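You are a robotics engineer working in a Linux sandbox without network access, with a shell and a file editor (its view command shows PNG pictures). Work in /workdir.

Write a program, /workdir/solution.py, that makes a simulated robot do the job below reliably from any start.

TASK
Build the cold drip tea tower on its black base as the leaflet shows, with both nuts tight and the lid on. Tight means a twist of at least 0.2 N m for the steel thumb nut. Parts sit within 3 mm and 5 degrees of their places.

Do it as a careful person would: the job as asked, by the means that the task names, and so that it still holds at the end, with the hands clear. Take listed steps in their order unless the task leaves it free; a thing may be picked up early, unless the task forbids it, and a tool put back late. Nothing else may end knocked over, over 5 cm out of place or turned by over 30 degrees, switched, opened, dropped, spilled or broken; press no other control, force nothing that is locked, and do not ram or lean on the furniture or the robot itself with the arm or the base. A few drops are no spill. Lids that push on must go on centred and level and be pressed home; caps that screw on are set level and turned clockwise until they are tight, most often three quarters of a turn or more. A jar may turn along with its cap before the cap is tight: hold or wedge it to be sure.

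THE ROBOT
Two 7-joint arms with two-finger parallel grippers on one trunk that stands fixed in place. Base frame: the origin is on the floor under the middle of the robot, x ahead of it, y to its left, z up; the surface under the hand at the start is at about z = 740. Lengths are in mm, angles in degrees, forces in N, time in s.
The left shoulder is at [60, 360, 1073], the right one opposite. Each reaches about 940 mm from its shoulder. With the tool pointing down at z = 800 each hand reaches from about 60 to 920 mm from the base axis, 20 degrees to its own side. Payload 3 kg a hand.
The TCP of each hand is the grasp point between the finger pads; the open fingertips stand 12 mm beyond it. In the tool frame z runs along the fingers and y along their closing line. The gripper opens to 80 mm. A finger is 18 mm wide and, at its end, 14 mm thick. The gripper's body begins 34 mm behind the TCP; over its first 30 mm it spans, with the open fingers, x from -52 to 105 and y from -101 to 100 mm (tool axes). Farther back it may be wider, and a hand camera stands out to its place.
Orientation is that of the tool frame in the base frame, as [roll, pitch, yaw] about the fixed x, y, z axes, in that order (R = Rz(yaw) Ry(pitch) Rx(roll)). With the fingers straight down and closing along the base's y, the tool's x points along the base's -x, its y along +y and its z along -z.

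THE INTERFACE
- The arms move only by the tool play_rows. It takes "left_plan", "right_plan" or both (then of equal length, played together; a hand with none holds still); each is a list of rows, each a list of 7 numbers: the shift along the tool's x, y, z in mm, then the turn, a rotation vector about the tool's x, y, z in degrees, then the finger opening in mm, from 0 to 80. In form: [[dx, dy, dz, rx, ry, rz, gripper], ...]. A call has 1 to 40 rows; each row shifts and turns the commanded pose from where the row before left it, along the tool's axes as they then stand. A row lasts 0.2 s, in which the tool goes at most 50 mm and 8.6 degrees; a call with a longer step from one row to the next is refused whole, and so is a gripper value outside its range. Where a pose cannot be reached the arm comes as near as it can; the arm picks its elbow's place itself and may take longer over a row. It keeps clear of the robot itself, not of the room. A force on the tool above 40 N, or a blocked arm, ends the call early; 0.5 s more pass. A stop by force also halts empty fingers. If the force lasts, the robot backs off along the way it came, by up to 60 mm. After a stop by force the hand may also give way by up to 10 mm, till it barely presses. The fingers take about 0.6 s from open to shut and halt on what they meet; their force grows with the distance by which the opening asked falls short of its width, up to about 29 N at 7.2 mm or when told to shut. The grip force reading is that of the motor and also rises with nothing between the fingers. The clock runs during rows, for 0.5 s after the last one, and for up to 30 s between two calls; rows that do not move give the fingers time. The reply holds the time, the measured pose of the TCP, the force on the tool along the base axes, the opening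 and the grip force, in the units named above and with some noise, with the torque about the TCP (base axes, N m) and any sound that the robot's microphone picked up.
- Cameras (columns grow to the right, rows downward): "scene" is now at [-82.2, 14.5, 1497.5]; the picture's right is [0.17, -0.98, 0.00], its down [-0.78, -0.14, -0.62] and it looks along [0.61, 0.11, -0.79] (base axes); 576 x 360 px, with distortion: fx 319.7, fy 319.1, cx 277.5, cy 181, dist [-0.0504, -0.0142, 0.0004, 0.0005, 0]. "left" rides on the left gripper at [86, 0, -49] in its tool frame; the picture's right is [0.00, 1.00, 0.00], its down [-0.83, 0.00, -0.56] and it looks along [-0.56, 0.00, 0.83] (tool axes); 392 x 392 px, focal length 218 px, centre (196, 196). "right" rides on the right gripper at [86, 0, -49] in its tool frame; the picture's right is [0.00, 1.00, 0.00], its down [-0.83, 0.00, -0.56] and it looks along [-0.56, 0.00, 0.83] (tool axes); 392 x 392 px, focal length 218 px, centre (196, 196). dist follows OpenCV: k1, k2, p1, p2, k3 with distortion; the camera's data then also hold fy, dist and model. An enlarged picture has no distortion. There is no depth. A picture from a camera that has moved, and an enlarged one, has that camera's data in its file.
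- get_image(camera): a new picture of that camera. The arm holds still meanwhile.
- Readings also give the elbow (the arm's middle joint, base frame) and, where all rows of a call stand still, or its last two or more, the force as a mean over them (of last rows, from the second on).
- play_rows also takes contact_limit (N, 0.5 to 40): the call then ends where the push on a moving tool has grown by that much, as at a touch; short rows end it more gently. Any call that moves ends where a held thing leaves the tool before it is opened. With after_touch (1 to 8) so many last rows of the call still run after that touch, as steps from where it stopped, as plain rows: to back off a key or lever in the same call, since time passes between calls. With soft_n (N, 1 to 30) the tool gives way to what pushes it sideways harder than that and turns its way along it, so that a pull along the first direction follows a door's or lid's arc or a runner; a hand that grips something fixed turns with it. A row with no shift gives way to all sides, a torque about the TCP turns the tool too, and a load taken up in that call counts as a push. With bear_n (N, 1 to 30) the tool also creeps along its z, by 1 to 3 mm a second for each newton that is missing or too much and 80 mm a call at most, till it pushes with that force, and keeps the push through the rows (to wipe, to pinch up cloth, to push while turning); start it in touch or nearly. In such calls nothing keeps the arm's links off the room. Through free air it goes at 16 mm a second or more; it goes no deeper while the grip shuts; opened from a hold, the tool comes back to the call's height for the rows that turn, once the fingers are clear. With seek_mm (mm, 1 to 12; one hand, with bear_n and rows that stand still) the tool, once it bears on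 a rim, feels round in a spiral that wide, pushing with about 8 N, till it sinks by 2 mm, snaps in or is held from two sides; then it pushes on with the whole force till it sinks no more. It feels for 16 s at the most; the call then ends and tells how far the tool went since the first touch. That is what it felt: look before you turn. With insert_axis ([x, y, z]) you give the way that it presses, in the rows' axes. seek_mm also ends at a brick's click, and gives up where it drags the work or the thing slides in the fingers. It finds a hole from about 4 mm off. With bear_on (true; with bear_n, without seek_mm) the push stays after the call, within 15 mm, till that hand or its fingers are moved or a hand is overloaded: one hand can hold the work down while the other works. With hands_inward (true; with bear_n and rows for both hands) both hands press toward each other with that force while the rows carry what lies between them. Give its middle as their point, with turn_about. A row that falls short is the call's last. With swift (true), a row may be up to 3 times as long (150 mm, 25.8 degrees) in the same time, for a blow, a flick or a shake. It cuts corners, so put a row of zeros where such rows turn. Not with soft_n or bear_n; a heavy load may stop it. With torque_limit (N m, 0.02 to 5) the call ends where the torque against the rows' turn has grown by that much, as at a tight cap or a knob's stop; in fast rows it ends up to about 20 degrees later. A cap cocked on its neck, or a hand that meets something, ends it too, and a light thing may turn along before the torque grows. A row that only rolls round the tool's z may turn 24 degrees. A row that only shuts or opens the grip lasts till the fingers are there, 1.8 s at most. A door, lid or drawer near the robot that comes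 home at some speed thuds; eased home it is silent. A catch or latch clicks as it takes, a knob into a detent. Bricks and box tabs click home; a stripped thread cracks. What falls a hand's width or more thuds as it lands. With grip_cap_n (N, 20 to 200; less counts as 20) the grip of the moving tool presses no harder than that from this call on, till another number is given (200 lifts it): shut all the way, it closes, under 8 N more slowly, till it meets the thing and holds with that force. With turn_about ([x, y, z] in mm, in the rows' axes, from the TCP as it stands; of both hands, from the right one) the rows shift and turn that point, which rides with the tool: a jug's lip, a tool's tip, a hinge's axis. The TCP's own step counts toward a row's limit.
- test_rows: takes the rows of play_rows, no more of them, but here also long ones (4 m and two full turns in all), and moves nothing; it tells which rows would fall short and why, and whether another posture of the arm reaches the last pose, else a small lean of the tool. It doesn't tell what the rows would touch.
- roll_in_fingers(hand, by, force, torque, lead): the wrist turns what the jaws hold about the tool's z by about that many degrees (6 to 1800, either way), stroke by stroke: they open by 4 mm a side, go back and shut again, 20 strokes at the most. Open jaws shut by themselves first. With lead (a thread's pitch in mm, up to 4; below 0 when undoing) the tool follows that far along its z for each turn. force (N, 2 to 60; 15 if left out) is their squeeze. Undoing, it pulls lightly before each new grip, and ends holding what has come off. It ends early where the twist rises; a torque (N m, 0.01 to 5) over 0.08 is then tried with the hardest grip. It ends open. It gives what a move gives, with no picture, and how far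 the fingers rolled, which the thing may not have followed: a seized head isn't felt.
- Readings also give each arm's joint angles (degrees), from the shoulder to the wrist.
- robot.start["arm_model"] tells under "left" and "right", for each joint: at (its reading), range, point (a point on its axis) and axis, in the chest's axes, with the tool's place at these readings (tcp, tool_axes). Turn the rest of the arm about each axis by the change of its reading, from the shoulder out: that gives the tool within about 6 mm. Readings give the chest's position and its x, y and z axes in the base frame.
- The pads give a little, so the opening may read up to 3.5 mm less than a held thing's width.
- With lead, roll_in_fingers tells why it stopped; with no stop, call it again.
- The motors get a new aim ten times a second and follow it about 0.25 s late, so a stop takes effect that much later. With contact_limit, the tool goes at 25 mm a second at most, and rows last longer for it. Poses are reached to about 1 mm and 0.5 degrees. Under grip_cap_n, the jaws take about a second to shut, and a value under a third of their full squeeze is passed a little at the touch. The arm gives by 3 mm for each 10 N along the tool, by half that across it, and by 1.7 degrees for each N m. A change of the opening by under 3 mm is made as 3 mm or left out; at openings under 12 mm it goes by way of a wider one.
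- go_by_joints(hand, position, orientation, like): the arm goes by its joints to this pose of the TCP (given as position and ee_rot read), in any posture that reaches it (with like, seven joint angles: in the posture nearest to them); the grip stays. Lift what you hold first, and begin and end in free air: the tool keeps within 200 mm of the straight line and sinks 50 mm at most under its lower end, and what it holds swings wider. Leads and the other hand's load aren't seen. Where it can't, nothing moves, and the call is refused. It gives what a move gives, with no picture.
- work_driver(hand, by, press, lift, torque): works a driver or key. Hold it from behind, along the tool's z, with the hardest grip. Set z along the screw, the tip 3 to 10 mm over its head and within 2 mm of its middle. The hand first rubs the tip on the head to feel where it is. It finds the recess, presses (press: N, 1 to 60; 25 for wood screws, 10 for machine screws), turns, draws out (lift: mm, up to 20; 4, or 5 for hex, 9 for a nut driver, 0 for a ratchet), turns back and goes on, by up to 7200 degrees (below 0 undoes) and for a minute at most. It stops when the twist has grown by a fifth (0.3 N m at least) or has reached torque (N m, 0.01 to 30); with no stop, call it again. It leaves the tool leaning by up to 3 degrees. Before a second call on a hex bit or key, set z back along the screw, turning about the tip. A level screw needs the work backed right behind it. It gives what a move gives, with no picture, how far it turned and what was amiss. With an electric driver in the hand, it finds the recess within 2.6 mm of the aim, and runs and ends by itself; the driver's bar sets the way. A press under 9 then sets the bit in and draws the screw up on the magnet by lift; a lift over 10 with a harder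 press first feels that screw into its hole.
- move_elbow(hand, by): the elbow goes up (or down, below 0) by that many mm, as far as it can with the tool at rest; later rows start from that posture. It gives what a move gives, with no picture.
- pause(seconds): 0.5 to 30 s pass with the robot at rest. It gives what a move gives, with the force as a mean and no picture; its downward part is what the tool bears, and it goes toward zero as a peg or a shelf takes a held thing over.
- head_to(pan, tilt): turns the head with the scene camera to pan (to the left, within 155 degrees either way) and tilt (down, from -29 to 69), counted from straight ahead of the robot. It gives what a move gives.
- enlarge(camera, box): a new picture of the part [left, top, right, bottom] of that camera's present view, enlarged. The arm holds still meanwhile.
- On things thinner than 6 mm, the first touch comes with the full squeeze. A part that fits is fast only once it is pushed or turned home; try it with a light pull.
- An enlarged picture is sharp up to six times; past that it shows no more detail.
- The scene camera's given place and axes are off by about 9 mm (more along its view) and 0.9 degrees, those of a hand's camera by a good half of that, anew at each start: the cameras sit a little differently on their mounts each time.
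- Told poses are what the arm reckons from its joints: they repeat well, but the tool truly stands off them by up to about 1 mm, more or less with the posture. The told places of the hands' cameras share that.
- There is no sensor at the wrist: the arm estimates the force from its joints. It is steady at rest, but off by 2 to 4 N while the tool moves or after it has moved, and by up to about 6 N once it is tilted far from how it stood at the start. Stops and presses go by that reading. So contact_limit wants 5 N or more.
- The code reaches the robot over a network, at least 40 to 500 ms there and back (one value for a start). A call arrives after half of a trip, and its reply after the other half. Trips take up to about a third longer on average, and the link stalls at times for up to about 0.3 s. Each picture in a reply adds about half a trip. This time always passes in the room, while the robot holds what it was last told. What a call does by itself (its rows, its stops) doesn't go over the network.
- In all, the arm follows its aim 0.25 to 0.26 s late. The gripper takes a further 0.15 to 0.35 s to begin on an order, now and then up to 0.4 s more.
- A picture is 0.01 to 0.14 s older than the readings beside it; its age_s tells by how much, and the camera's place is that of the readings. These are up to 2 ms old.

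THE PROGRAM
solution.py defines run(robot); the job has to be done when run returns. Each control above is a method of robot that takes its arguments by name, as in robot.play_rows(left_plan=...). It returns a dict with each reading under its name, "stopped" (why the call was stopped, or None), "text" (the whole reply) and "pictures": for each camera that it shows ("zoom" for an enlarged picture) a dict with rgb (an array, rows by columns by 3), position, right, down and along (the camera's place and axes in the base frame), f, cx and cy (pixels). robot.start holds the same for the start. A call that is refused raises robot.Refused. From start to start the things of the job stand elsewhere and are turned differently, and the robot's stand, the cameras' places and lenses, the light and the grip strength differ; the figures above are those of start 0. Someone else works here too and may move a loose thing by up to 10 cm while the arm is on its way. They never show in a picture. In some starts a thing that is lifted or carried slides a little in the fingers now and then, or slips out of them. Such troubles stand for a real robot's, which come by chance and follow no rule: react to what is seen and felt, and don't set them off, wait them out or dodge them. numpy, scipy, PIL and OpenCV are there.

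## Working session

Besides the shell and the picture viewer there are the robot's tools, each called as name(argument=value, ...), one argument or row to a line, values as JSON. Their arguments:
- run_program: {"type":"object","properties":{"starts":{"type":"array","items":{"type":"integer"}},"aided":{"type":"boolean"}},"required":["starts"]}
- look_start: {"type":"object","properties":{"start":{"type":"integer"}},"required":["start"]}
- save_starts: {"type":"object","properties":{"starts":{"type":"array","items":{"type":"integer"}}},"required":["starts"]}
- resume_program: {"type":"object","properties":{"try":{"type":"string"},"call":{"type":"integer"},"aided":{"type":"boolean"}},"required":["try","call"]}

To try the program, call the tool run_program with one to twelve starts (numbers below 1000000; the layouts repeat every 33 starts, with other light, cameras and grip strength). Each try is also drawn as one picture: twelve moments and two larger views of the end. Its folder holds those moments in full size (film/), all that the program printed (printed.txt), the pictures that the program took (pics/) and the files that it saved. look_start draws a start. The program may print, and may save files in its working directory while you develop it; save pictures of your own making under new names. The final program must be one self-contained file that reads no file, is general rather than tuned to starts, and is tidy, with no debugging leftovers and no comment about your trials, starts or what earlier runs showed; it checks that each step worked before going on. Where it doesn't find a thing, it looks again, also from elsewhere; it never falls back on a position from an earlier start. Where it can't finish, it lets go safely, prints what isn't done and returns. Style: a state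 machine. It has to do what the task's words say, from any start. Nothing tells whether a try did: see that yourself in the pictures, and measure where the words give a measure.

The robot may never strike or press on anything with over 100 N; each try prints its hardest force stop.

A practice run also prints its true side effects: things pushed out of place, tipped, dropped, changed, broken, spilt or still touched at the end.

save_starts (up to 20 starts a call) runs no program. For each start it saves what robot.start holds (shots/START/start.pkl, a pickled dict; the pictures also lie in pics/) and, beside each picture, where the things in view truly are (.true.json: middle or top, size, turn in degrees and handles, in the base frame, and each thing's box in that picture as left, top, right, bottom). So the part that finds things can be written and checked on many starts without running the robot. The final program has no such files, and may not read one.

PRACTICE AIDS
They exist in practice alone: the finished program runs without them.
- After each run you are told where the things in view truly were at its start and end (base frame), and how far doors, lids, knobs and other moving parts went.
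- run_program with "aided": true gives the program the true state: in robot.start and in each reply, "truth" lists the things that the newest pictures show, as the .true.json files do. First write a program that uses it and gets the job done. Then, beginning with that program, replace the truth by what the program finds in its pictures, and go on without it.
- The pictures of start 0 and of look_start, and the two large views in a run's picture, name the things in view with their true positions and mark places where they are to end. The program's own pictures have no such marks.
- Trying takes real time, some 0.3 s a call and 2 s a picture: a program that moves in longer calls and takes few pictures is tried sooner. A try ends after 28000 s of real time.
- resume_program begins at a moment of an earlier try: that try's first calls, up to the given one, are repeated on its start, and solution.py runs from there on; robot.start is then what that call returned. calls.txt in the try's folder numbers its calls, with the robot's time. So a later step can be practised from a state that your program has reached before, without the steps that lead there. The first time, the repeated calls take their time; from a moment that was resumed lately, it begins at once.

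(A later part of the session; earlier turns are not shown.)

```bash
cd /workdir && cat src/a_geometry.py src/b_shapes.py
```

```text
"""Builds the cold drip tea tower in the order of its leaflet.

The job is a state machine (class Builder).  Parts are found by colour, measured by fitting
their outlines to the hand cameras' pictures, and moved along paths that are checked against a
model of both the arm and the things on the table.  Lengths are in mm, angles in degrees.
"""
import enum
import functools
import itertools
from collections import Counter, namedtuple

import cv2
import numpy as np
from scipy.spatial.transform import Rotation

TABLE = 740.0
UP = np.array([0.0, 0.0, 1.0])


class Trouble(Exception):
    """A step did not work as it should."""


# ---------------------------------------------------------------------------------------------
# Poses: 4 x 4 matrices
# ---------------------------------------------------------------------------------------------

def rotation(vector):
    return Rotation.from_rotvec(vector, degrees=True).as_matrix()


def rotation_vector(matrix):
    return Rotation.from_matrix(matrix).as_rotvec(degrees=True)


def pose_of(position, axes):
    pose = np.zeros(np.shape(position)[:-1] + (4, 4))
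    pose[..., :3, :3], pose[..., :3, 3], pose[..., 3, 3] = axes, position, 1
    return pose


def frame(position=(0, 0, 0), yaw=0.0, pitch=0.0, roll=0.0):
    return pose_of(position, Rotation.from_euler("xyz", [roll, pitch, yaw], degrees=True).as_matrix())


def inverse(pose):
    return pose_of(-pose[:3, :3].T @ pose[:3, 3], pose[:3, :3].T)


def apply(pose, points):
    return np.asarray(points) @ pose[:3, :3].T + pose[:3, 3]


def shifted(pose, offset):
    return pose_of(pose[..., :3, 3] + offset, pose[..., :3, :3])


def motion(six):
    """The pose made of a shift (the first three numbers) and a rotation vector."""
    return pose_of(six[:3], rotation(six[3:]))


def length(vectors):
    return np.linalg.norm(vectors, axis=-1)


def unit(vectors):
    return vectors / np.maximum(length(vectors), 1e-9)[..., None]


def bearing(vector):
    return float(np.degrees(np.arctan2(vector[1], vector[0])))


def wrapped(angle, period=360.0):
    return (angle + period / 2) % period - period / 2


def lean(pose):
    """The angle between a pose's z axis and the vertical."""
    return float(np.degrees(np.arccos(np.clip(pose[2, 2], -1, 1))))


def apart(first, second):
    """The distance and the angle between two poses."""
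    between = inverse(first) @ second
    return float(length(between[:3, 3])), float(length(rotation_vector(between[:3, :3])))


def posture(pose):
    """0 for a thing that stands, 1 for one that lies, 2 for one that is upside down."""
    return int(lean(pose) > 10) + int(lean(pose) > 170)


def turned_by(pose, yaw):
    """The pose turned about the vertical through its origin."""
    return pose_of(pose[:3, 3], rotation(yaw * UP) @ pose[:3, :3])


def span(reach, step):
    count = int(reach / step)
    return np.arange(-count, count + 1) * step


def grid(*axes):
    return np.stack(np.meshgrid(*axes, indexing="ij"), -1).reshape(-1, len(axes)).astype(float)


POINTING_DOWN = frame(pitch=180)


def tool_pose(position, yaw, tilt=0.0):
    """Fingers down, with the camera looking towards yaw; tilt leans the fingers that way."""
    return frame(position, yaw, -tilt) @ POINTING_DOWN


def way_out(tools):
    """The steepest direction in which each finger stays in its own plane."""
    return unit(UP - tools[..., 2:3, 1] * tools[..., :3, 1])


def backed(tools, way):
    return shifted(tools, np.asarray(way)[..., None] * way_out(tools))


# ---------------------------------------------------------------------------------------------
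# Shapes: what the things look like and how much room they take
# ---------------------------------------------------------------------------------------------

def circle(x, radius, z, spacing):
    """Points and tangents of a level circle around (x, 0, z)."""
    count = max(12, int(2 * np.pi * radius / spacing))
    angle = (np.arange(count) + 0.5) * 2 * np.pi / count
    radial = np.stack([np.cos(angle), np.sin(angle), 0 * angle], 1)
    return radial * radius + [x, 0, z], np.cross(UP, radial)


def segment(start, end, spacing):
    start, end = np.array(start, float), np.array(end, float)
    count = max(2, int(length(end - start) / spacing))
    share = (np.arange(count)[:, None] + 0.5) / count
    return start + share * (end - start), np.tile(unit(end - start), (count, 1))


def disc(outer, z, inner=0.0, x=0.0):
    points = grid(span(outer, 1.5), span(outer, 1.5), [z])
    radius = length(points[:, :2])
    return points[(radius >= inner) & (radius <= outer)] + [x, 0, 0]


def oblong(half_x, half_y, z, rim=None, hole=0.0):
    points = grid(span(half_x, 2.0), span(half_y, 2.0), [z])
    keep = length(points[:, :2]) >= hole
    if rim:
        keep &= (abs(points[:, 0]) > half_x - rim) | (abs(points[:, 1]) > half_y - rim)
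    return points[keep]


class Shape:
    """Upright cylinders and boxes, the edges that they show, and patches of colour."""

    def __init__(self, symmetry=None, spacing=2.0, colour=None, leans=(0,), steady=0):
        self.symmetry = symmetry    # the turn about z that leaves it alike; None if it is round
        self.spacing = spacing      # of the points along its edges
        self.colour = colour        # what gives it away however it lies
        self.leans = leans          # those in which it can rest on the table
        self.steady = steady        # tipped by this much, it falls back safely
        self.edges, self.walls, self.cylinders, self.boxes, self.patches = [], [], [], [], []

    def rim(self, radius, z, x=0.0):
        self.edges.append(circle(x, radius, z, self.spacing))
        return self

    def polygon(self, corners):
        for start, end in zip(corners, np.roll(corners, 1, axis=0)):
            self.edges.append(segment(start, end, self.spacing))
        return self

    def turned(self, profile, x=0.0, rounded=0.0):
        """Adds a body of revolution, as (radius, z) from the foot up; a rounded foot shows higher."""
        for radius, z in profile:
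            self.rim(radius, max(z, rounded), x)
        for (r0, z0), (r1, z1) in zip(profile, profile[1:]):
            if z1 > z0:
                self.walls.append((x, r0, z0, r1, z1))
                steps = int(abs(r1 - r0) / 2.5) + 1
                radii, levels = np.linspace(r0, r1, steps + 1), np.linspace(z0, z1, steps + 1)
                self.cylinders += [(x, min(radii[i:i + 2]), levels[i], levels[i + 1]) for i in range(steps)]
        return self

    def cylinder(self, radius, low, high):
        self.cylinders.append((0.0, radius, low, high))
        return self

    def box(self, low, high, edges=False):
        self.boxes.append((np.minimum(low, high).astype(float), np.maximum(low, high).astype(float)))
        if edges:
            for z in (low[2], high[2]):
                self.polygon([(low[0], low[1], z), (high[0], low[1], z), (high[0], high[1], z),
                              (low[0], high[1], z)])
        return self

    def patch(self, colour, points, weight):
        """Says that these points have a colour or, with a weight below 0, that they lack it."""
        self.patches.append((colour, points, weight))
        return self

    def resting(self, angle):
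        """Its pose when it leans by the angle, with its middle over the origin and its underside at 0."""
        pose = frame(pitch=angle)
        underside = min((z * pose[2, 2] - radius * abs(pose[2, 0]) for _, radius, *ends in self.cylinders
                         for z in ends), default=0.0)
        return shifted(pose, [-pose[0, 2] * self.middle[2], 0, -underside])

    def aligned(self, pose, other):
        """The pose that looks like the given one and whose y axis is nearest to another's."""
        angle = bearing(pose[:3, :3].T @ other[:3, 1]) - 90
        return pose @ frame(yaw=angle - wrapped(angle, self.symmetry) if self.symmetry else angle)

    def hides(self, eye, points, margin=-0.1):
        """Which of the points lie behind the shape as seen from the eye."""
        ray = eye - points
        ray[abs(ray) < 1e-6] = 1e-6
        hidden = np.zeros(len(points), bool)
        for low, high in self.boxes:
            a, b = (low - margin - points) / ray, (high + margin - points) / ray
            hidden |= np.maximum(np.minimum(a, b).max(1), 0) < np.minimum(np.maximum(a, b).min(1), 1)
        for x, radius, low, high in self.cylinders:
            a, b = (low - margin - points[:, 2]) / ray[:, 2], (high + margin - points[:, 2]) / ray[:, 2]
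            first, last = np.maximum(np.minimum(a, b), 0), np.minimum(np.maximum(a, b), 1)
            offset = points[:, :2] - [x, 0]
            nearest = np.clip(-(offset * ray[:, :2]).sum(1) / (ray[:, :2] ** 2).sum(1), first, last)
            hidden |= (first < last) & (length(offset + nearest[:, None] * ray[:, :2]) < radius + margin)
        return hidden

    def outline(self, eye):
        """Points and tangents of the edges and flanks that the eye sees."""
        curves = list(self.edges)
        for x, r0, z0, r1, z1 in self.walls:
            offset = eye[:2] - [x, 0]
            cosine = (r0 + (r1 - r0) * (eye[2] - z0) / (z1 - z0)) / max(length(offset), 1e-6)
            if abs(cosine) < 1 and z1 - z0 > 3:
                for angle in np.radians(bearing(offset)) + np.array([1, -1]) * np.arccos(cosine):
                    c, s = np.cos(angle), np.sin(angle)
                    curves.append(segment((x + r0 * c, r0 * s, z0), (x + r1 * c, r1 * s, z1), self.spacing))
        points, tangents = (np.vstack(part) for part in zip(*curves))
        seen = ~self.hides(eye, points)
        return points[seen], tangents[seen]

    def distance(self, points):
        """How far the points are from the shape; below 0 inside it."""
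        best = np.full(points.shape[:-1], np.inf)
        for low, high in self.boxes:
            gap = np.maximum(low - points, points - high)
            best = np.minimum(best, length(np.maximum(gap, 0)) + np.minimum(gap.max(-1), 0))
        for x, radius, low, high in self.cylinders:
            side = np.hypot(points[..., 0] - x, points[..., 1]) - radius
            end = np.maximum(low - points[..., 2], points[..., 2] - high)
            best = np.minimum(best, np.hypot(np.maximum(side, 0), np.maximum(end, 0))
                              + np.minimum(np.maximum(side, end), 0))
        return best

    def hulls(self):
        """The corner points of each solid."""
        return ([grid(*zip(low, high)) for low, high in self.boxes]
                + [np.vstack([circle(x, radius, z, 12.0)[0] for z in (low, high)])
                   for x, radius, low, high in self.cylinders])

    def corners(self):
        return np.vstack(self.hulls)

    def middle(self):
        return UP * self.corners[:, 2].max() / 2

    def radius(self):
        return length(self.corners - self.middle).max()

    def spins(self):
        """Turns about its own axis that leave it alike."""
        return np.array([frame(yaw=yaw) for yaw in range(0, 360, self.symmetry or 10)])

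    def cloud(self):
        """Small spheres (x, y, z, radius) that stand for the shape as an obstacle."""
        spheres = []
        for low, high in self.boxes:
            axes = [np.linspace(a, b, int((b - a) / 22) + 2) for a, b in zip(low, high)]
            spheres.append(grid(axes[0], axes[1], [high[2]], [0]))
        for x, radius, low, high in self.cylinders:
            if radius < 10:
                spheres.append(grid([x], [0], np.arange(high - radius / 2, low - radius, -radius), [radius]))
            else:
                for z in np.arange(high, low, -20):
                    rim = circle(x, radius, z, 10.0)[0]
                    spheres.append(np.column_stack([rim, np.zeros(len(rim))]))
        return np.vstack(spheres)


POST_X = 64.0
PLATE_TOP, RING_TOP, LOWER_SHOULDER, UPPER_SHOULDER, POST_TOP = 24.0, 31.5, 104.0, 196.0, 224.0
SHELF_THICKNESS = 14.0
SPIGOT, GREEN_FLOOR, GREEN_HEIGHT, BLUE_HEIGHT = 22.0, 27.0, 76.3, 92.4
LID_PLUG = 8.0


def base_shape(plate_edges):
    shape = Shape(180, 2.5).box((-90, -60, 0), (90, 60, PLATE_TOP), plate_edges)
    shape.rim(34, RING_TOP).rim(29, RING_TOP)
    for x in (-POST_X, POST_X):
        shape.turned([(9, PLATE_TOP), (9, LOWER_SHOULDER), (7, LOWER_SHOULDER), (7, UPPER_SHOULDER),
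                      (4, UPPER_SHOULDER), (4, POST_TOP - 1.5), (3, POST_TOP)], x)
    around = oblong(112, 82, 12, rim=10)
    return (shape.patch("black", oblong(84, 54, PLATE_TOP, hole=38), 0.6)
            .patch("brass", disc(33, RING_TOP, 30), 0.4).patch("black", around, -0.5))


def shelf_shape(colour, middle_hole, post_hole):
    top = SHELF_THICKNESS
    shape = Shape(180, 2.5, colour).box((-82, -29, 0), (82, 29, top), edges=True).rim(middle_hole, top)
    shape.rim(post_hole, top, -POST_X).rim(post_hole, top, POST_X)
    return (shape.patch(colour, oblong(79, 26, top, hole=middle_hole + 3), 1.0)
            .patch(colour, disc(middle_hole - 6, top), -0.25)
            .patch(colour, oblong(98, 45, top, rim=8), -0.7))


def glass_shape(colour, radius, spigot_radius, shoulder, height):
    on_spigot = np.degrees(np.arctan2(SPIGOT, radius - spigot_radius))
    shape = Shape(colour=colour, leans=(0, on_spigot, 90, 180), steady=6)
    shape.turned([(spigot_radius, 0), (spigot_radius, shoulder), (radius, shoulder), (radius, height)],
                 rounded=0.8)
    return (shape.rim(radius - 3, height).patch(colour, disc(radius - 2, shoulder + 6), 0.5)
            .patch(colour, disc(radius - 2, height - 6), 0.5).patch("table", disc(8, SPIGOT / 2), -0.5)
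            .patch(colour, disc(radius + 26, 50, radius + 16), -0.4))


def flask_shape():
    shape = Shape(colour="amber", leans=(0, 90, 180), steady=12)
    shape.turned([(27.9, 0), (27.9, 46), (18, 60.4), (18, 66)], rounded=1.0).rim(15, 66)
    return (shape.patch("amber", disc(26, 2), 0.4).patch("amber", disc(26, 44), 0.4)
            .patch("amber", disc(17, 66), 0.2).patch("amber", disc(54, 30, 44), -0.5))


def sieve_shape():
    shape = Shape(spacing=1.5, colour="edge", leans=(0, 106), steady=20)
    shape.turned([(21.9, 0), (22, 4), (3, 4), (3, 39.4), (7, 39.4), (7, 55.5), (5, 57.6)])
    return (shape.patch("steel", disc(21, 4), 0.8).patch("steel", disc(5, 58), 0.2)
            .patch("table", disc(36, 4, 27), 0.5))


def nut_shape():
    shape = Shape(30, 1.0, "edge", leans=(0, 90, 180), steady=16)
    shape.turned([(8, 0), (8, 4)]).cylinder(12.5, 4, 16).rim(4.3, 0).rim(4.3, 16)
    angle = np.radians(np.arange(15, 360, 30))
    for z in (4, 16):
        shape.polygon(np.stack([13 * np.cos(angle), 13 * np.sin(angle), 0 * angle + z], 1))
    return (shape.patch("steel", disc(12, 16, 6), 0.7).patch("hole", disc(3, 16), 0.4)
            .patch("table", disc(28, 10, 20), 0.4))


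def lid_shape():
    shape = Shape(spacing=1.5, colour="walnut", leans=(0, 137), steady=56)
    shape.turned([(25, 0), (25, LID_PLUG), (29.4, LID_PLUG), (29.4, 12)])
    shape.turned([(9, 14.4), (9, 29.5), (7, 32.5)]).cylinder(15, 12, 13.5)
    return (shape.patch("walnut", disc(27, 12), 1.0).patch("walnut", disc(46, 12, 36), -1.0)
            .patch("table", disc(46, 12, 36), 0.3))


def leaflet_shape():
    """A board that leans back from its front edge, and the stand behind it."""
    def front(z):
        return -96 + z * 150 / 265

    def across(z, xs):
        return grid(xs, front(z) + span(6, 3.0), [z])

    shape = Shape(360, 12.0).polygon([(-210, -96, 0), (210, -96, 0), (210, 54, 265), (-210, 54, 265)])
    shape.box((-214, -100, -1), (214, 96, -0.5))
    for z in np.arange(1, 13) * 265 / 12:
        shape.box((-210, front(z), z - 22), (210, front(z) + (60 if z < 200 else 3), z))
    for z in (20, 95, 170, 245):
        shape.patch("paper", across(z, span(204, 3.0)), 0.25).patch("table", across(z, span(204, 3.0)), -0.25)
        shape.patch("paper", across(z, np.r_[-240:-222:3, 222:240:3]), -0.1)
    return (shape.patch("table", across(0, span(204, 3.0)) - [0, 20, 0], 0.3)
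            .patch("paper", across(295, span(204, 3.0)), -0.3))


ROUGH_BASE = base_shape(plate_edges=True)
SHAPES = {
    "base": base_shape(plate_edges=False),
    "leaflet": leaflet_shape(),
    "flask": flask_shape(),
    "dark shelf": shelf_shape("walnut", 19, 8),
    "green glass": glass_shape("green", 25.95, 17.9, 22.9, GREEN_HEIGHT),
    "sieve": sieve_shape(),
    "pale shelf": shelf_shape("pale", 16, 4.75),
    "first nut": nut_shape(),
    "second nut": nut_shape(),
    "blue glass": glass_shape("blue", 28.9, 15, 23.5, BLUE_HEIGHT),
    "lid": lid_shape(),
}

HOUSING = Shape().box((-20, -103, -112), (20, 103, -34))
PALM = (Shape().box((-20, -103, -112), (20, 103, -34)).cylinder(32, -112, -90).cylinder(45, -170, -112)
        .box((-52, -17, -110), (-28, 17, -46))      # the box opposite the camera
        .box((73, -14, -88), (110, 14, -50))        # the camera
        .box((25, -6, -100), (80, 6, -74))          # its bracket
        .box((-28, -92, -160), (28, 92, -112)))     # the handle on the wrist, on either side


@functools.lru_cache(maxsize=None)
def finger_shape(opening):
    shape = Shape()
    for side in (-1, 1):
        for half_x, inner, outer, back, front in ((9, 0, 14.5, -6, 12), (10, 6, 21, -15, -6),
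                                                  (10.5, 11, 27, -34, -15)):
            shape.box((-half_x, side * (opening / 2 + inner), back),
                      (half_x, side * (opening / 2 + outer), front))
    return shape


Body = namedtuple("Body", "shape pose")


def outline_of(body, eye, others):
    """Points and tangents of the body's edges that the others do not hide from the eye."""
    points, tangents = body.shape.outline(apply(inverse(body.pose), eye))
    points, tangents = apply(body.pose, points), tangents @ body.pose[:3, :3].T
    for other in others:
        back = inverse(other.pose)
        seen = ~other.shape.hides(apply(back, eye), apply(back, points), 0.0)
        points, tangents = points[seen], tangents[seen]
    return points, tangents


class Tower(Shape):
    """The base and the parts in it, to be measured as one."""

    def __init__(self, bodies):
        super().__init__(180)
        self.bodies = [Body(shape, inverse(bodies[0].pose) @ pose) for shape, pose in bodies]
        self.patches = SHAPES["base"].patches

    def outline(self, eye):
        curves = [outline_of(body, eye, [other for other in self.bodies if other is not body])
                  for body in self.bodies]
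        return tuple(np.vstack(part) for part in zip(*curves))


def corners_of(*bodies):
    return np.vstack([apply(body.pose, body.shape.corners) for body in bodies])


def lowest(poses, corners):
    """For each pose, the height of the lowest of the corners that ride on it."""
    return (poses[..., 2, :3] @ corners.T).min(-1) + poses[..., 2, 3]


def cloud_of(bodies):
    clouds = [np.column_stack([apply(body.pose, body.shape.cloud[:, :3]), body.shape.cloud[:, 3]])
              for body in bodies]
    return np.vstack(clouds + [np.zeros((0, 4))])
```

```bash
cd /workdir && cat src/c_vision.py
```

```text
# ---------------------------------------------------------------------------------------------
# Pictures
# ---------------------------------------------------------------------------------------------

# A colour is a stretch in (log red/green, log blue/green) counted from the table's own colour,
# with a tolerance, and a range of log brightness counted from the table's.
COLOURS = {
    "table": ((0.0, 0.0), (0.01, -0.01), 0.035, (-0.9, 0.4)),
    "amber": ((0.56, -0.45), (0.80, -1.30), 0.12, (-1.6, 0.4)),
    "green": ((-0.28, -0.33), (-0.45, -0.50), 0.12, (-1.4, 0.3)),
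    "blue": ((-0.12, 0.25), (-0.34, 0.42), 0.09, (-1.2, 0.4)),
    "walnut": ((0.20, 0.01), (0.50, -0.28), 0.08, (-1.3, 0.1)),
    "pale": ((0.14, -0.17), (0.23, -0.38), 0.055, (-0.35, 0.8)),
    "brass": ((0.08, -0.15), (0.35, -1.10), 0.11, (-1.3, 1.0)),
    "steel": ((0.075, 0.04), (0.0, 0.18), 0.035, (-0.5, 1.2)),
    "paper": ((0.075, 0.03), (0.11, 0.02), 0.04, (-0.5, 0.8)),
    "black": ((0.05, 0.10), (0.12, 0.03), 0.06, (-2.5, -0.45)),
}
TABLE_TINT = (0.01, -0.19)

Marks = namedtuple("Marks", "points planes noise")


def sample(image, pixels):
    """The image at pixel coordinates (whose whole numbers are pixel corners); 0 outside it."""
    flat = (pixels.reshape(-1, 2) - 0.5).astype(np.float32)
    padded = np.zeros((len(flat) // 256 + 1, 256, 2), np.float32)
    padded.reshape(-1, 2)[:len(flat)] = flat
    values = cv2.remap(image, padded, None, cv2.INTER_LINEAR, borderMode=cv2.BORDER_CONSTANT)
    return values.reshape(-1, *image.shape[2:])[:len(flat)].reshape(*pixels.shape[:-1], *image.shape[2:])


class Camera:
    """A camera's calibration: how its true pose and colours differ from the told ones."""

    def __init__(self):
        self.mount = np.eye(4)      # the true pose in the frame of the told one
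        self.offsets = []           # of the told pose from the one that the tool's readings give
        self.tints = [TABLE_TINT]

    def nominal_pose(self, told):
        if not self.offsets:
            return told
        offset = np.median(self.offsets, axis=0)
        return pose_of(told[:3, 3] - offset[:3], rotation(-offset[3:]) @ told[:3, :3])


class View:
    """One picture, with its geometry, its colours and its edges."""

    def __init__(self, picture, camera):
        self.rgb, self.camera = picture["rgb"], camera
        axes = np.array([picture["right"], picture["down"], picture["along"]], float).T
        self.told = pose_of(picture["position"], Rotation.from_matrix(axes).as_matrix())
        self.focal = np.array([picture["f"], picture.get("fy", picture["f"])])
        self.centre = np.array([picture["cx"], picture["cy"]])
        self.radial = picture.get("dist", (0, 0))[:2]
        self.size = np.array(self.rgb.shape[1::-1])
        self.riders = []            # bodies that ride with the camera, in its nominal frame
        self.cache = {}
        self.place()

    def place(self):
        self.nominal = self.camera.nominal_pose(self.told)
        self.pose = self.nominal @ self.camera.mount
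        self.eye = self.pose[:3, 3]

    def blockers(self, bodies):
        return [Body(body.shape, self.nominal @ body.pose) for body in self.riders] + list(bodies)

    def project(self, points):
        local = (points - self.eye) @ self.pose[:3, :3]
        flat = local[..., :2] / np.maximum(local[..., 2:], 1.0)
        if any(self.radial):
            square = np.minimum((flat ** 2).sum(-1, keepdims=True), 2.0)
            flat = flat * (1 + self.radial[0] * square + self.radial[1] * square ** 2)
        return np.clip(self.centre + self.focal * flat, -2e4, 2e4)

    def contains(self, pixels, border=0.0):
        return ((pixels > border) & (pixels < self.size - border)).all(-1)

    def grain(self, points):
        """The width of a pixel at these points."""
        return (points - self.eye) @ self.pose[:3, 2] / self.focal[0]

    def tones(self):
        """Tint and brightness of each pixel, counted from those of the table."""
        logs = np.log(cv2.GaussianBlur(self.rgb.astype(np.float32), (0, 0), 0.8) + 4)
        tones = np.dstack([logs[..., 0] - logs[..., 1], logs[..., 2] - logs[..., 1], logs.mean(2)])
        pixels = tones[::3, ::3].reshape(-1, 3)
        pixels = pixels[pixels[:, 2] > 4.2]
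        known = self.camera.tints[1:]
        tint = np.median(known or self.camera.tints, axis=0)
        if len(known) < 3:
            near = pixels[length(pixels[:, :2] - tint) < 0.11]
            greenest = near[near[:, 0] <= np.percentile(near[:, 0], 30)] if len(near) > 50 else near
            tint = np.median(greenest[:, :2], axis=0) if len(greenest) else tint
        for _ in range(4):
            table = pixels[length(pixels[:, :2] - tint) < 0.03]
            if len(table) < 0.08 * self.size.prod() / 9:
                return tones - np.float32([*np.median(known or self.camera.tints, axis=0), 4.8])
            tint = table[:, :2].mean(0)
        self.camera.tints.append(tint)
        return tones - np.float32([*tint, np.median(table[:, 2])])

    def colour(self, name):
        """For each pixel, from 0 to 1, how well it has that colour."""
        if name not in self.cache:
            light = self.tones[..., 2]
            if name == "hole":
                self.cache[name] = np.clip((cv2.dilate(light, np.ones((9, 9))) - light - 0.3) / 0.6, 0, 1)
            elif name == "edge":
                self.cache[name] = np.clip(length(np.dstack(self.slopes(0.9))) / 8 - 0.5, 0, 1)
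            else:
                start, end, tolerance, (darkest, brightest) = COLOURS[name]
                tint, along = self.tones[..., :2] - start, np.subtract(end, start)
                share = np.clip(tint @ along / (along @ along), 0, 1)
                miss = length(tint - share[..., None] * along) / tolerance
                miss += np.maximum(0, np.maximum(darkest - light, light - brightest)) / 0.15
                self.cache[name] = np.exp(-miss ** 3 / 2).astype(np.float32)
        return self.cache[name]

    def slopes(self, blur):
        """The three channels' gradients along the picture's x and y."""
        smooth = cv2.GaussianBlur(self.rgb.astype(np.float32), (0, 0), blur)
        return [cv2.Sobel(smooth, cv2.CV_32F, dx, 1 - dx, scale=blur / 8) for dx in (1, 0)]

    def directions(self, blur):
        """For each pixel, the edge's direction as a doubled angle, weighted from 0 to 1."""
        gx, gy = self.slopes(max(0.7, blur / 2))
        xx, yy, xy = (gx * gx).sum(2), (gy * gy).sum(2), (gx * gy).sum(2)
        doubled = np.dstack([xx - yy, 2 * xy]) / (xx + yy + 9.0)[..., None]
        return cv2.GaussianBlur(doubled, (0, 0), max(0.5, blur / 2))

    def outline(self, body, others):
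        """The body's edge points that this picture should show, with their normals in it."""
        points, tangents = outline_of(body, self.eye, self.blockers(others))
        pixels = self.project(points)
        seen = self.contains(pixels, 3)
        along = unit(self.project(points[seen] + 0.01 * tangents[seen]) - pixels[seen])
        return points[seen], np.stack([-along[:, 1], along[:, 0]], 1)

    def share(self, body, others):
        """How much of the body's outline this picture should show, from 0 to 1."""
        if not self.contains(self.project(body.pose[:3, 3]), -100):
            return 0.0
        return len(self.outline(body, others)[0]) / len(outline_of(body, self.eye, [])[0])

    def marks(self, body, others, reach):
        """The picture's edges within reach of the body's outline, and how many were looked for.

        Each mark is a point of the body and the plane through the eye, in the camera's axes,
        in which the picture shows it.
        """
        points, normals = self.outline(body, others)
        if len(points) < 5:
            return Marks(np.zeros((0, 3)), np.zeros((0, 3)), np.zeros(0)), 0
        if "slopes" not in self.cache:
            self.cache["slopes"] = self.slopes(0.9)
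        grain, pixels = self.grain(points), self.project(points)
        width = np.maximum(reach / grain, 1.5)[:, None]
        steps = np.linspace(-1.3, 1.3, 2 * int(min(width.max() * 2, 40)) + 5)
        probes = pixels[:, None] + (width * steps)[..., None] * normals[:, None]
        gx, gy = (sample(image, probes) for image in self.cache["slopes"])
        nx, ny = normals[:, None, :1], normals[:, None, 1:]
        across, along = length(gx * nx + gy * ny), length(gy * nx - gx * ny)
        peak = (across[:, 1:-1] >= across[:, 2:]) & (across[:, 1:-1] > across[:, :-2])
        peak &= (across > 1.5 * along + 1.2)[:, 1:-1]
        merit = peak * np.sqrt(across[:, 1:-1]) * np.exp(-0.5 * steps[1:-1] ** 2)
        rows, best = np.arange(len(points)), merit.argmax(1) + 1
        a, b, c = (across[rows, best + shift] for shift in (-1, 0, 1))
        fine = np.clip(0.5 * (a - c) / np.minimum(a - 2 * b + c, -1e-6), -1, 1)
        found = pixels + normals * width * (steps[best] + fine * (steps[1] - steps[0]))[:, None]
        rays = (found - self.centre) / self.focal
        planes = unit(np.column_stack([normals, -(normals * rays).sum(1)]))
        good = (merit.max(1) > 0) & self.contains(found, 2)
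        noise = np.hypot(0.3 * grain, 0.08) * np.sqrt(1 + 16 / np.maximum(b, 1) ** 2)
        return Marks(apply(inverse(body.pose), points[good]), planes[good], noise[good]), len(points)

    def free_mask(self, others):
        """1 where none of the other bodies covers the picture."""
        mask = np.ones(self.rgb.shape[:2], np.float32)
        for body in self.blockers(others):
            for hull in body.shape.hulls:
                corners = apply(body.pose, hull)
                corners = corners[self.grain(corners) > 0.02]
                if len(corners) > 2:
                    cv2.fillConvexPoly(mask, cv2.convexHull(self.project(corners).astype(np.int32)), 0.0)
        return cv2.erode(mask, np.ones((7, 7)))


# ---------------------------------------------------------------------------------------------
# Measuring a thing by its outline
# ---------------------------------------------------------------------------------------------

Fit = namedtuple("Fit", "pose quality")
Sighting = namedtuple("Sighting", "view marks weight")


def misses(marks, view, pose):
    """How far each mark's point lies off its plane, and how that changes as the body moves."""
    planes = marks.planes @ view.pose[:3, :3].T
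    miss = ((apply(pose, marks.points) - view.eye) * planes).sum(1)
    local = planes @ pose[:3, :3]
    return miss, np.hstack([local, np.radians(np.cross(marks.points, local))])


def trust(marks, miss, reach):
    """The marks' weights: stray ones count little, and neighbours share their errors."""
    scale = np.maximum(reach / 3, 1.5 * marks.noise)
    return 1 / (marks.noise ** 2 * (1 + (miss / scale) ** 2) ** 2 * 4)


def refine(views, body, others, slack, reaches=(2.0, 1.2, 0.7), prior=None):
    """Fits a body's pose to the pictures.

    slack is a 6 x 6 matrix whose columns are the motions, in the body's own axes, by which it
    is likely to be off the prior pose.  The quality is the share of its outline that was seen.
    """
    prior = body.pose if prior is None else prior
    pose = body.pose
    for reach in reaches:
        found = [view.marks(Body(body.shape, pose), others, reach) for view in views]
        for _ in range(4):
            away = inverse(prior) @ pose
            state = np.linalg.pinv(slack) @ np.r_[away[:3, 3], rotation_vector(away[:3, :3])]
            normal, pull = np.eye(6), -state
            for view, (marks, _) in zip(views, found):
                miss, change = misses(marks, view, pose)
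                change, weight = change @ slack, trust(marks, miss, reach)
                normal += change.T @ (change * weight[:, None])
                pull -= change.T @ (miss * weight)
            pose = pose @ motion(slack @ np.linalg.solve(normal, pull))
    hits = sum((abs(misses(marks, view, pose)[0]) < 0.25 + 2 * marks.noise).sum()
               for view, (marks, _) in zip(views, found))
    return Fit(pose, hits / max(30, sum(count for _, count in found)))


def search(views, shape, poses, offsets, others, step):
    """The best match of the outline among all these poses moved by all these offsets."""
    fields = []
    for view in views:
        grain = view.grain(poses[0][:3, 3])
        fields.append(view.directions(min(12.0, 0.7 * step / max(grain, 0.01))))
    best = Fit(poses[0], -1.0)
    for pose in poses:
        total, count = np.zeros(len(offsets)), 0
        for view, field in zip(views, fields):
            points, normals = view.outline(Body(shape, pose), others)
            stride = len(points) // 160 + 1
            points, (nx, ny) = points[::stride], normals[::stride].T
            if len(points):
                seen = sample(field, view.project(points + offsets[:, None]))
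                total += seen[..., 0] @ (nx * nx - ny * ny) + seen[..., 1] @ (2 * nx * ny)
                count += len(points)
        if total.max() / max(count, 20) > best.quality:
            best = Fit(shifted(pose, offsets[total.argmax()]), total.max() / max(count, 20))
    return best


def resting_slack(shape, pose, side=5.0, height=0.4, turn=3.0, tilt=0.03):
    """The slack of a thing that rests on something level."""
    to_own = np.kron(np.eye(2), pose[:3, :3].T)
    turns = shape.symmetry is not None or posture(pose) == 1
    return to_own @ np.diag([side, side, height, tilt, tilt, turn if turns else 0.0])


def measure(views, body, others, reach=6.0, turn=6.0):
    """Looks for a resting body within reach of where it is thought to be, and measures it."""
    shape, pose = body
    if posture(pose) == 1 or shape.symmetry in (180, 360):
        yaws = span(turn, 1.5)
    else:
        yaws = span((shape.symmetry or 0) / 2, 5.0)
    step = max(1.0, reach / 9)
    offsets = grid(span(reach, step), span(reach, step), [0])
    rough = search(views, shape, [turned_by(pose, yaw) for yaw in yaws], offsets, others, step).pose
    return refine(views, Body(shape, rough), others, resting_slack(shape, rough),
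                  (1.6 * step, 1.1 * step, 0.7))


def clearest(views, body, others, count):
    """The pictures that show most of the body, and show it largest."""
    merits = [view.share(body, others) ** 2 / max(view.grain(body.pose[:3, 3]), 0.2) for view in views]
    return [views[index] for index in np.argsort(merits)[::-1][:count] if merits[index] > 0]


def measure_fallen(views, shape, point, others, reach=27.0):
    """For each way in which the shape can rest, its best fit near the point."""
    views, fits = clearest(views, Body(shape, frame(point)), others, 4), []
    offsets = grid(span(reach, 3.0), span(reach, 3.0), [0])
    for angle in shape.leans if views else ():
        lies = 0 < angle < 180
        yaws = np.arange(0, 180, 7.5) if lies or shape.symmetry == 180 else [0.0]
        for flip in (0, 180) if lies else (0,):
            poses = [frame(point, flip + yaw) @ shape.resting(angle) for yaw in yaws]
            rough = search(views, shape, poses, offsets, others, 3.0).pose
            fits.append(measure(views, Body(shape, rough), others, 4.0))
    return fits


def measure_held(view, load):
    """Measures the pose, in the tool's frame, of a body in the fingers; it may have slid."""
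    shape, held = load
    turn, offset = held[:3, :3].T, held[:3, 3]
    to_own = np.block([[turn, turn @ np.radians(np.cross(np.eye(3), offset)).T], [0 * turn, turn]])

    def fitted(pose, slide):
        slack = to_own @ np.diag([slide, 0.5, slide, 0.4, slide, 0.6])
        return refine([view], Body(shape, pose), [], slack, (1.8, 1.1, 0.7))

    best = fitted(view.tool @ held, 0.6)
    for aside, swing, step in ((5, 12, 1.0), (16, 64, 1.5)):
        offsets = grid(span(aside, step), [0], np.arange(-aside, 14 + aside, step)) @ view.tool[:3, :3].T
        poses = [view.tool @ frame(pitch=pitch) @ held for pitch in span(swing, 3 * step)]
        fit = fitted(search([view], shape, poses, offsets, [], step).pose, 3.0)
        best = fit if fit.quality > best.quality + 0.06 else best
        if best.quality > 0.6:
            break
    return Fit(inverse(view.tool) @ best.pose, best.quality)


def colour_match(views, body, others=()):
    """How well the body's own colours show where it is thought to be, from 0 to 1."""
    total, weights = 0.0, 1e-6
    for view in views:
        mask = view.free_mask(others)
        for colour, points, weight in body.shape.patches:
            if colour != "hole" and (weight > 0) != (colour == "table"):
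                pixels = view.project(apply(body.pose, points))
                free = sample(mask, pixels)
                total += weight * (sample(view.colour(colour), pixels) * free).mean()
                weights += max(weight, 0) * free.mean()
    return total / weights


def sight_base(view, guess, reach):
    """Fits the bare base to one picture of a camera whose mount is not yet known."""
    poses = [guess @ frame(yaw=yaw) for yaw in span(6, 2.0)]
    pose = search([view], ROUGH_BASE, poses, grid(span(reach, 2.5), span(reach, 2.5), span(10, 5.0)), [], 2.5).pose
    slack = np.diag([8.0, 8.0, 8.0, 1.0, 1.0, 3.0])
    pose = refine([view], Body(ROUGH_BASE, pose), [], slack, (6.0, 4.0, 2.5)).pose
    fit = refine([view], Body(SHAPES["base"], pose), [], slack, (2.0, 1.2, 0.8))
    marks = view.marks(Body(SHAPES["base"], fit.pose), [], 0.8)[0]
    return fit, Sighting(view, marks, trust(marks, misses(marks, view, fit.pose)[0], 0.8))


def calibrate(camera, sightings, base):
    """Finds the camera's mount from its sightings of the base.

    Returns the base's pose, and the median miss in the sighting that agrees least.
    """
    spread = np.array([8.0, 8.0, 8.0, 0.8, 0.8, 0.8, 50.0, 50.0, 10.0])
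    for _ in range(6):
        state = np.r_[camera.mount[:3, 3], rotation_vector(camera.mount[:3, :3]), 0, 0, 0]
        normal, pull, worst = np.diag(spread ** -2), -state / spread ** 2, 0.0
        for view, marks, weight in sightings:
            view.place()
            miss, change = misses(marks, view, base)
            local = apply(inverse(view.pose) @ base, marks.points)
            own = -np.hstack([marks.planes, np.radians(np.cross(local, marks.planes))])
            # The arm's own error differs a little from view to view; it is solved for and dropped.
            columns = np.hstack([own, change[:, [0, 1, 5]], own * [0.25, 0.25, 0.25, 0.04, 0.04, 0.04]])
            block, side = columns.T @ (columns * weight[:, None]), -columns.T @ (miss * weight)
            gain = block[:9, 9:] @ np.linalg.inv(block[9:, 9:] + np.eye(6))
            normal += block[:9, :9] - gain @ block[9:, :9]
            pull += side[:9] - gain @ side[9:]
            worst = max(worst, float(np.median(abs(miss))))
        step = np.linalg.solve(normal, pull)
        camera.mount = camera.mount @ motion(step[:6])
        base = base @ frame((step[6], step[7], 0), step[8])
    return base, worst


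# ---------------------------------------------------------------------------------------------
# Finding things by their colours
# ---------------------------------------------------------------------------------------------

class Chart:
    """The colours that some pictures show at each height over a stretch of the table."""

    def __init__(self, views, others, low=(170, -560), high=(1080, 640), cell=2.0):
        self.views, self.cell, self.low = views, cell, np.array(low, float)
        xs, ys = np.arange(low[0], high[0], cell), np.arange(low[1], high[1], cell)
        self.cells = grid(xs, ys).reshape(len(xs), len(ys), 2)
        self.masks = [view.free_mask(others) for view in views]
        self.layers = {}

    def layer(self, colour, height):
        if (colour, height) not in self.layers:
            points = np.dstack([self.cells, np.full(self.cells.shape[:2], TABLE + height)])
            total = 0.0
            for view, mask in zip(self.views, self.masks):
                total += sample(np.dstack([view.colour(colour) * mask, mask]), view.project(points))
            self.layers[colour, height] = total[..., 0] / np.maximum(total[..., 1], 0.5)
        return self.layers[colour, height]

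    def scores(self, patches):
        score = 0.0
        for colour, points, weight in patches:
            half = int(abs(points[:, :2]).max() / self.cell) + 1
            kernel = np.zeros((2 * half + 1, 2 * half + 1), np.float32)
            np.add.at(kernel, tuple(np.rint(points[:, :2] / self.cell).astype(int).T + half), 1 / len(points))
            layer = self.layer(colour, int(round(points[:, 2].mean() / 2)) * 2)
            score += weight * cv2.filter2D(layer, -1, kernel, borderType=cv2.BORDER_CONSTANT)
        return score / sum(weight for _, _, weight in patches if weight > 0)

    def peaks(self, score, count, allowed, least):
        """The indices of the best few cells that lie apart from each other."""
        score = np.where(allowed(self.cells), score, -1) if allowed else score.copy()
        for _ in range(count):
            index = np.unravel_index(score.argmax(), score.shape)
            if score[index] > least:
                yield index
            score[length(self.cells - self.cells[index]) < 30] = -1

    def candidates(self, shape, count, allowed=None):
        """The places where the colours of the standing shape match best, as fits."""
        yaws = np.arange(0, shape.symmetry, 6.0) if (shape.symmetry or 0) > 30 else [0.0]
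        scores = np.dstack([self.scores([(colour, apply(frame(yaw=yaw), points), weight)
                                         for colour, points, weight in shape.patches]) for yaw in yaws])
        return [Fit(frame([*self.cells[index], TABLE], yaws[scores[index].argmax()]), scores[index].max())
                for index in self.peaks(scores.max(2), count, allowed, 0.15)]

    def blobs(self, shape, count, allowed=None):
        """The points of the table where the shape's colour shows, with bare table around it."""
        height = min(shape.middle[2], abs(shape.corners[:, 0]).max()) * 0.7
        inside = self.scores([(shape.colour, disc(0.7 * shape.radius, height), 1.0)])
        around = self.scores([("table", disc(shape.radius + 25, height, shape.radius + 10), 1.0)])
        return [np.array([*self.cells[index], TABLE])
                for index in self.peaks(inside * (0.1 + around), count, allowed, 0.03)]
```

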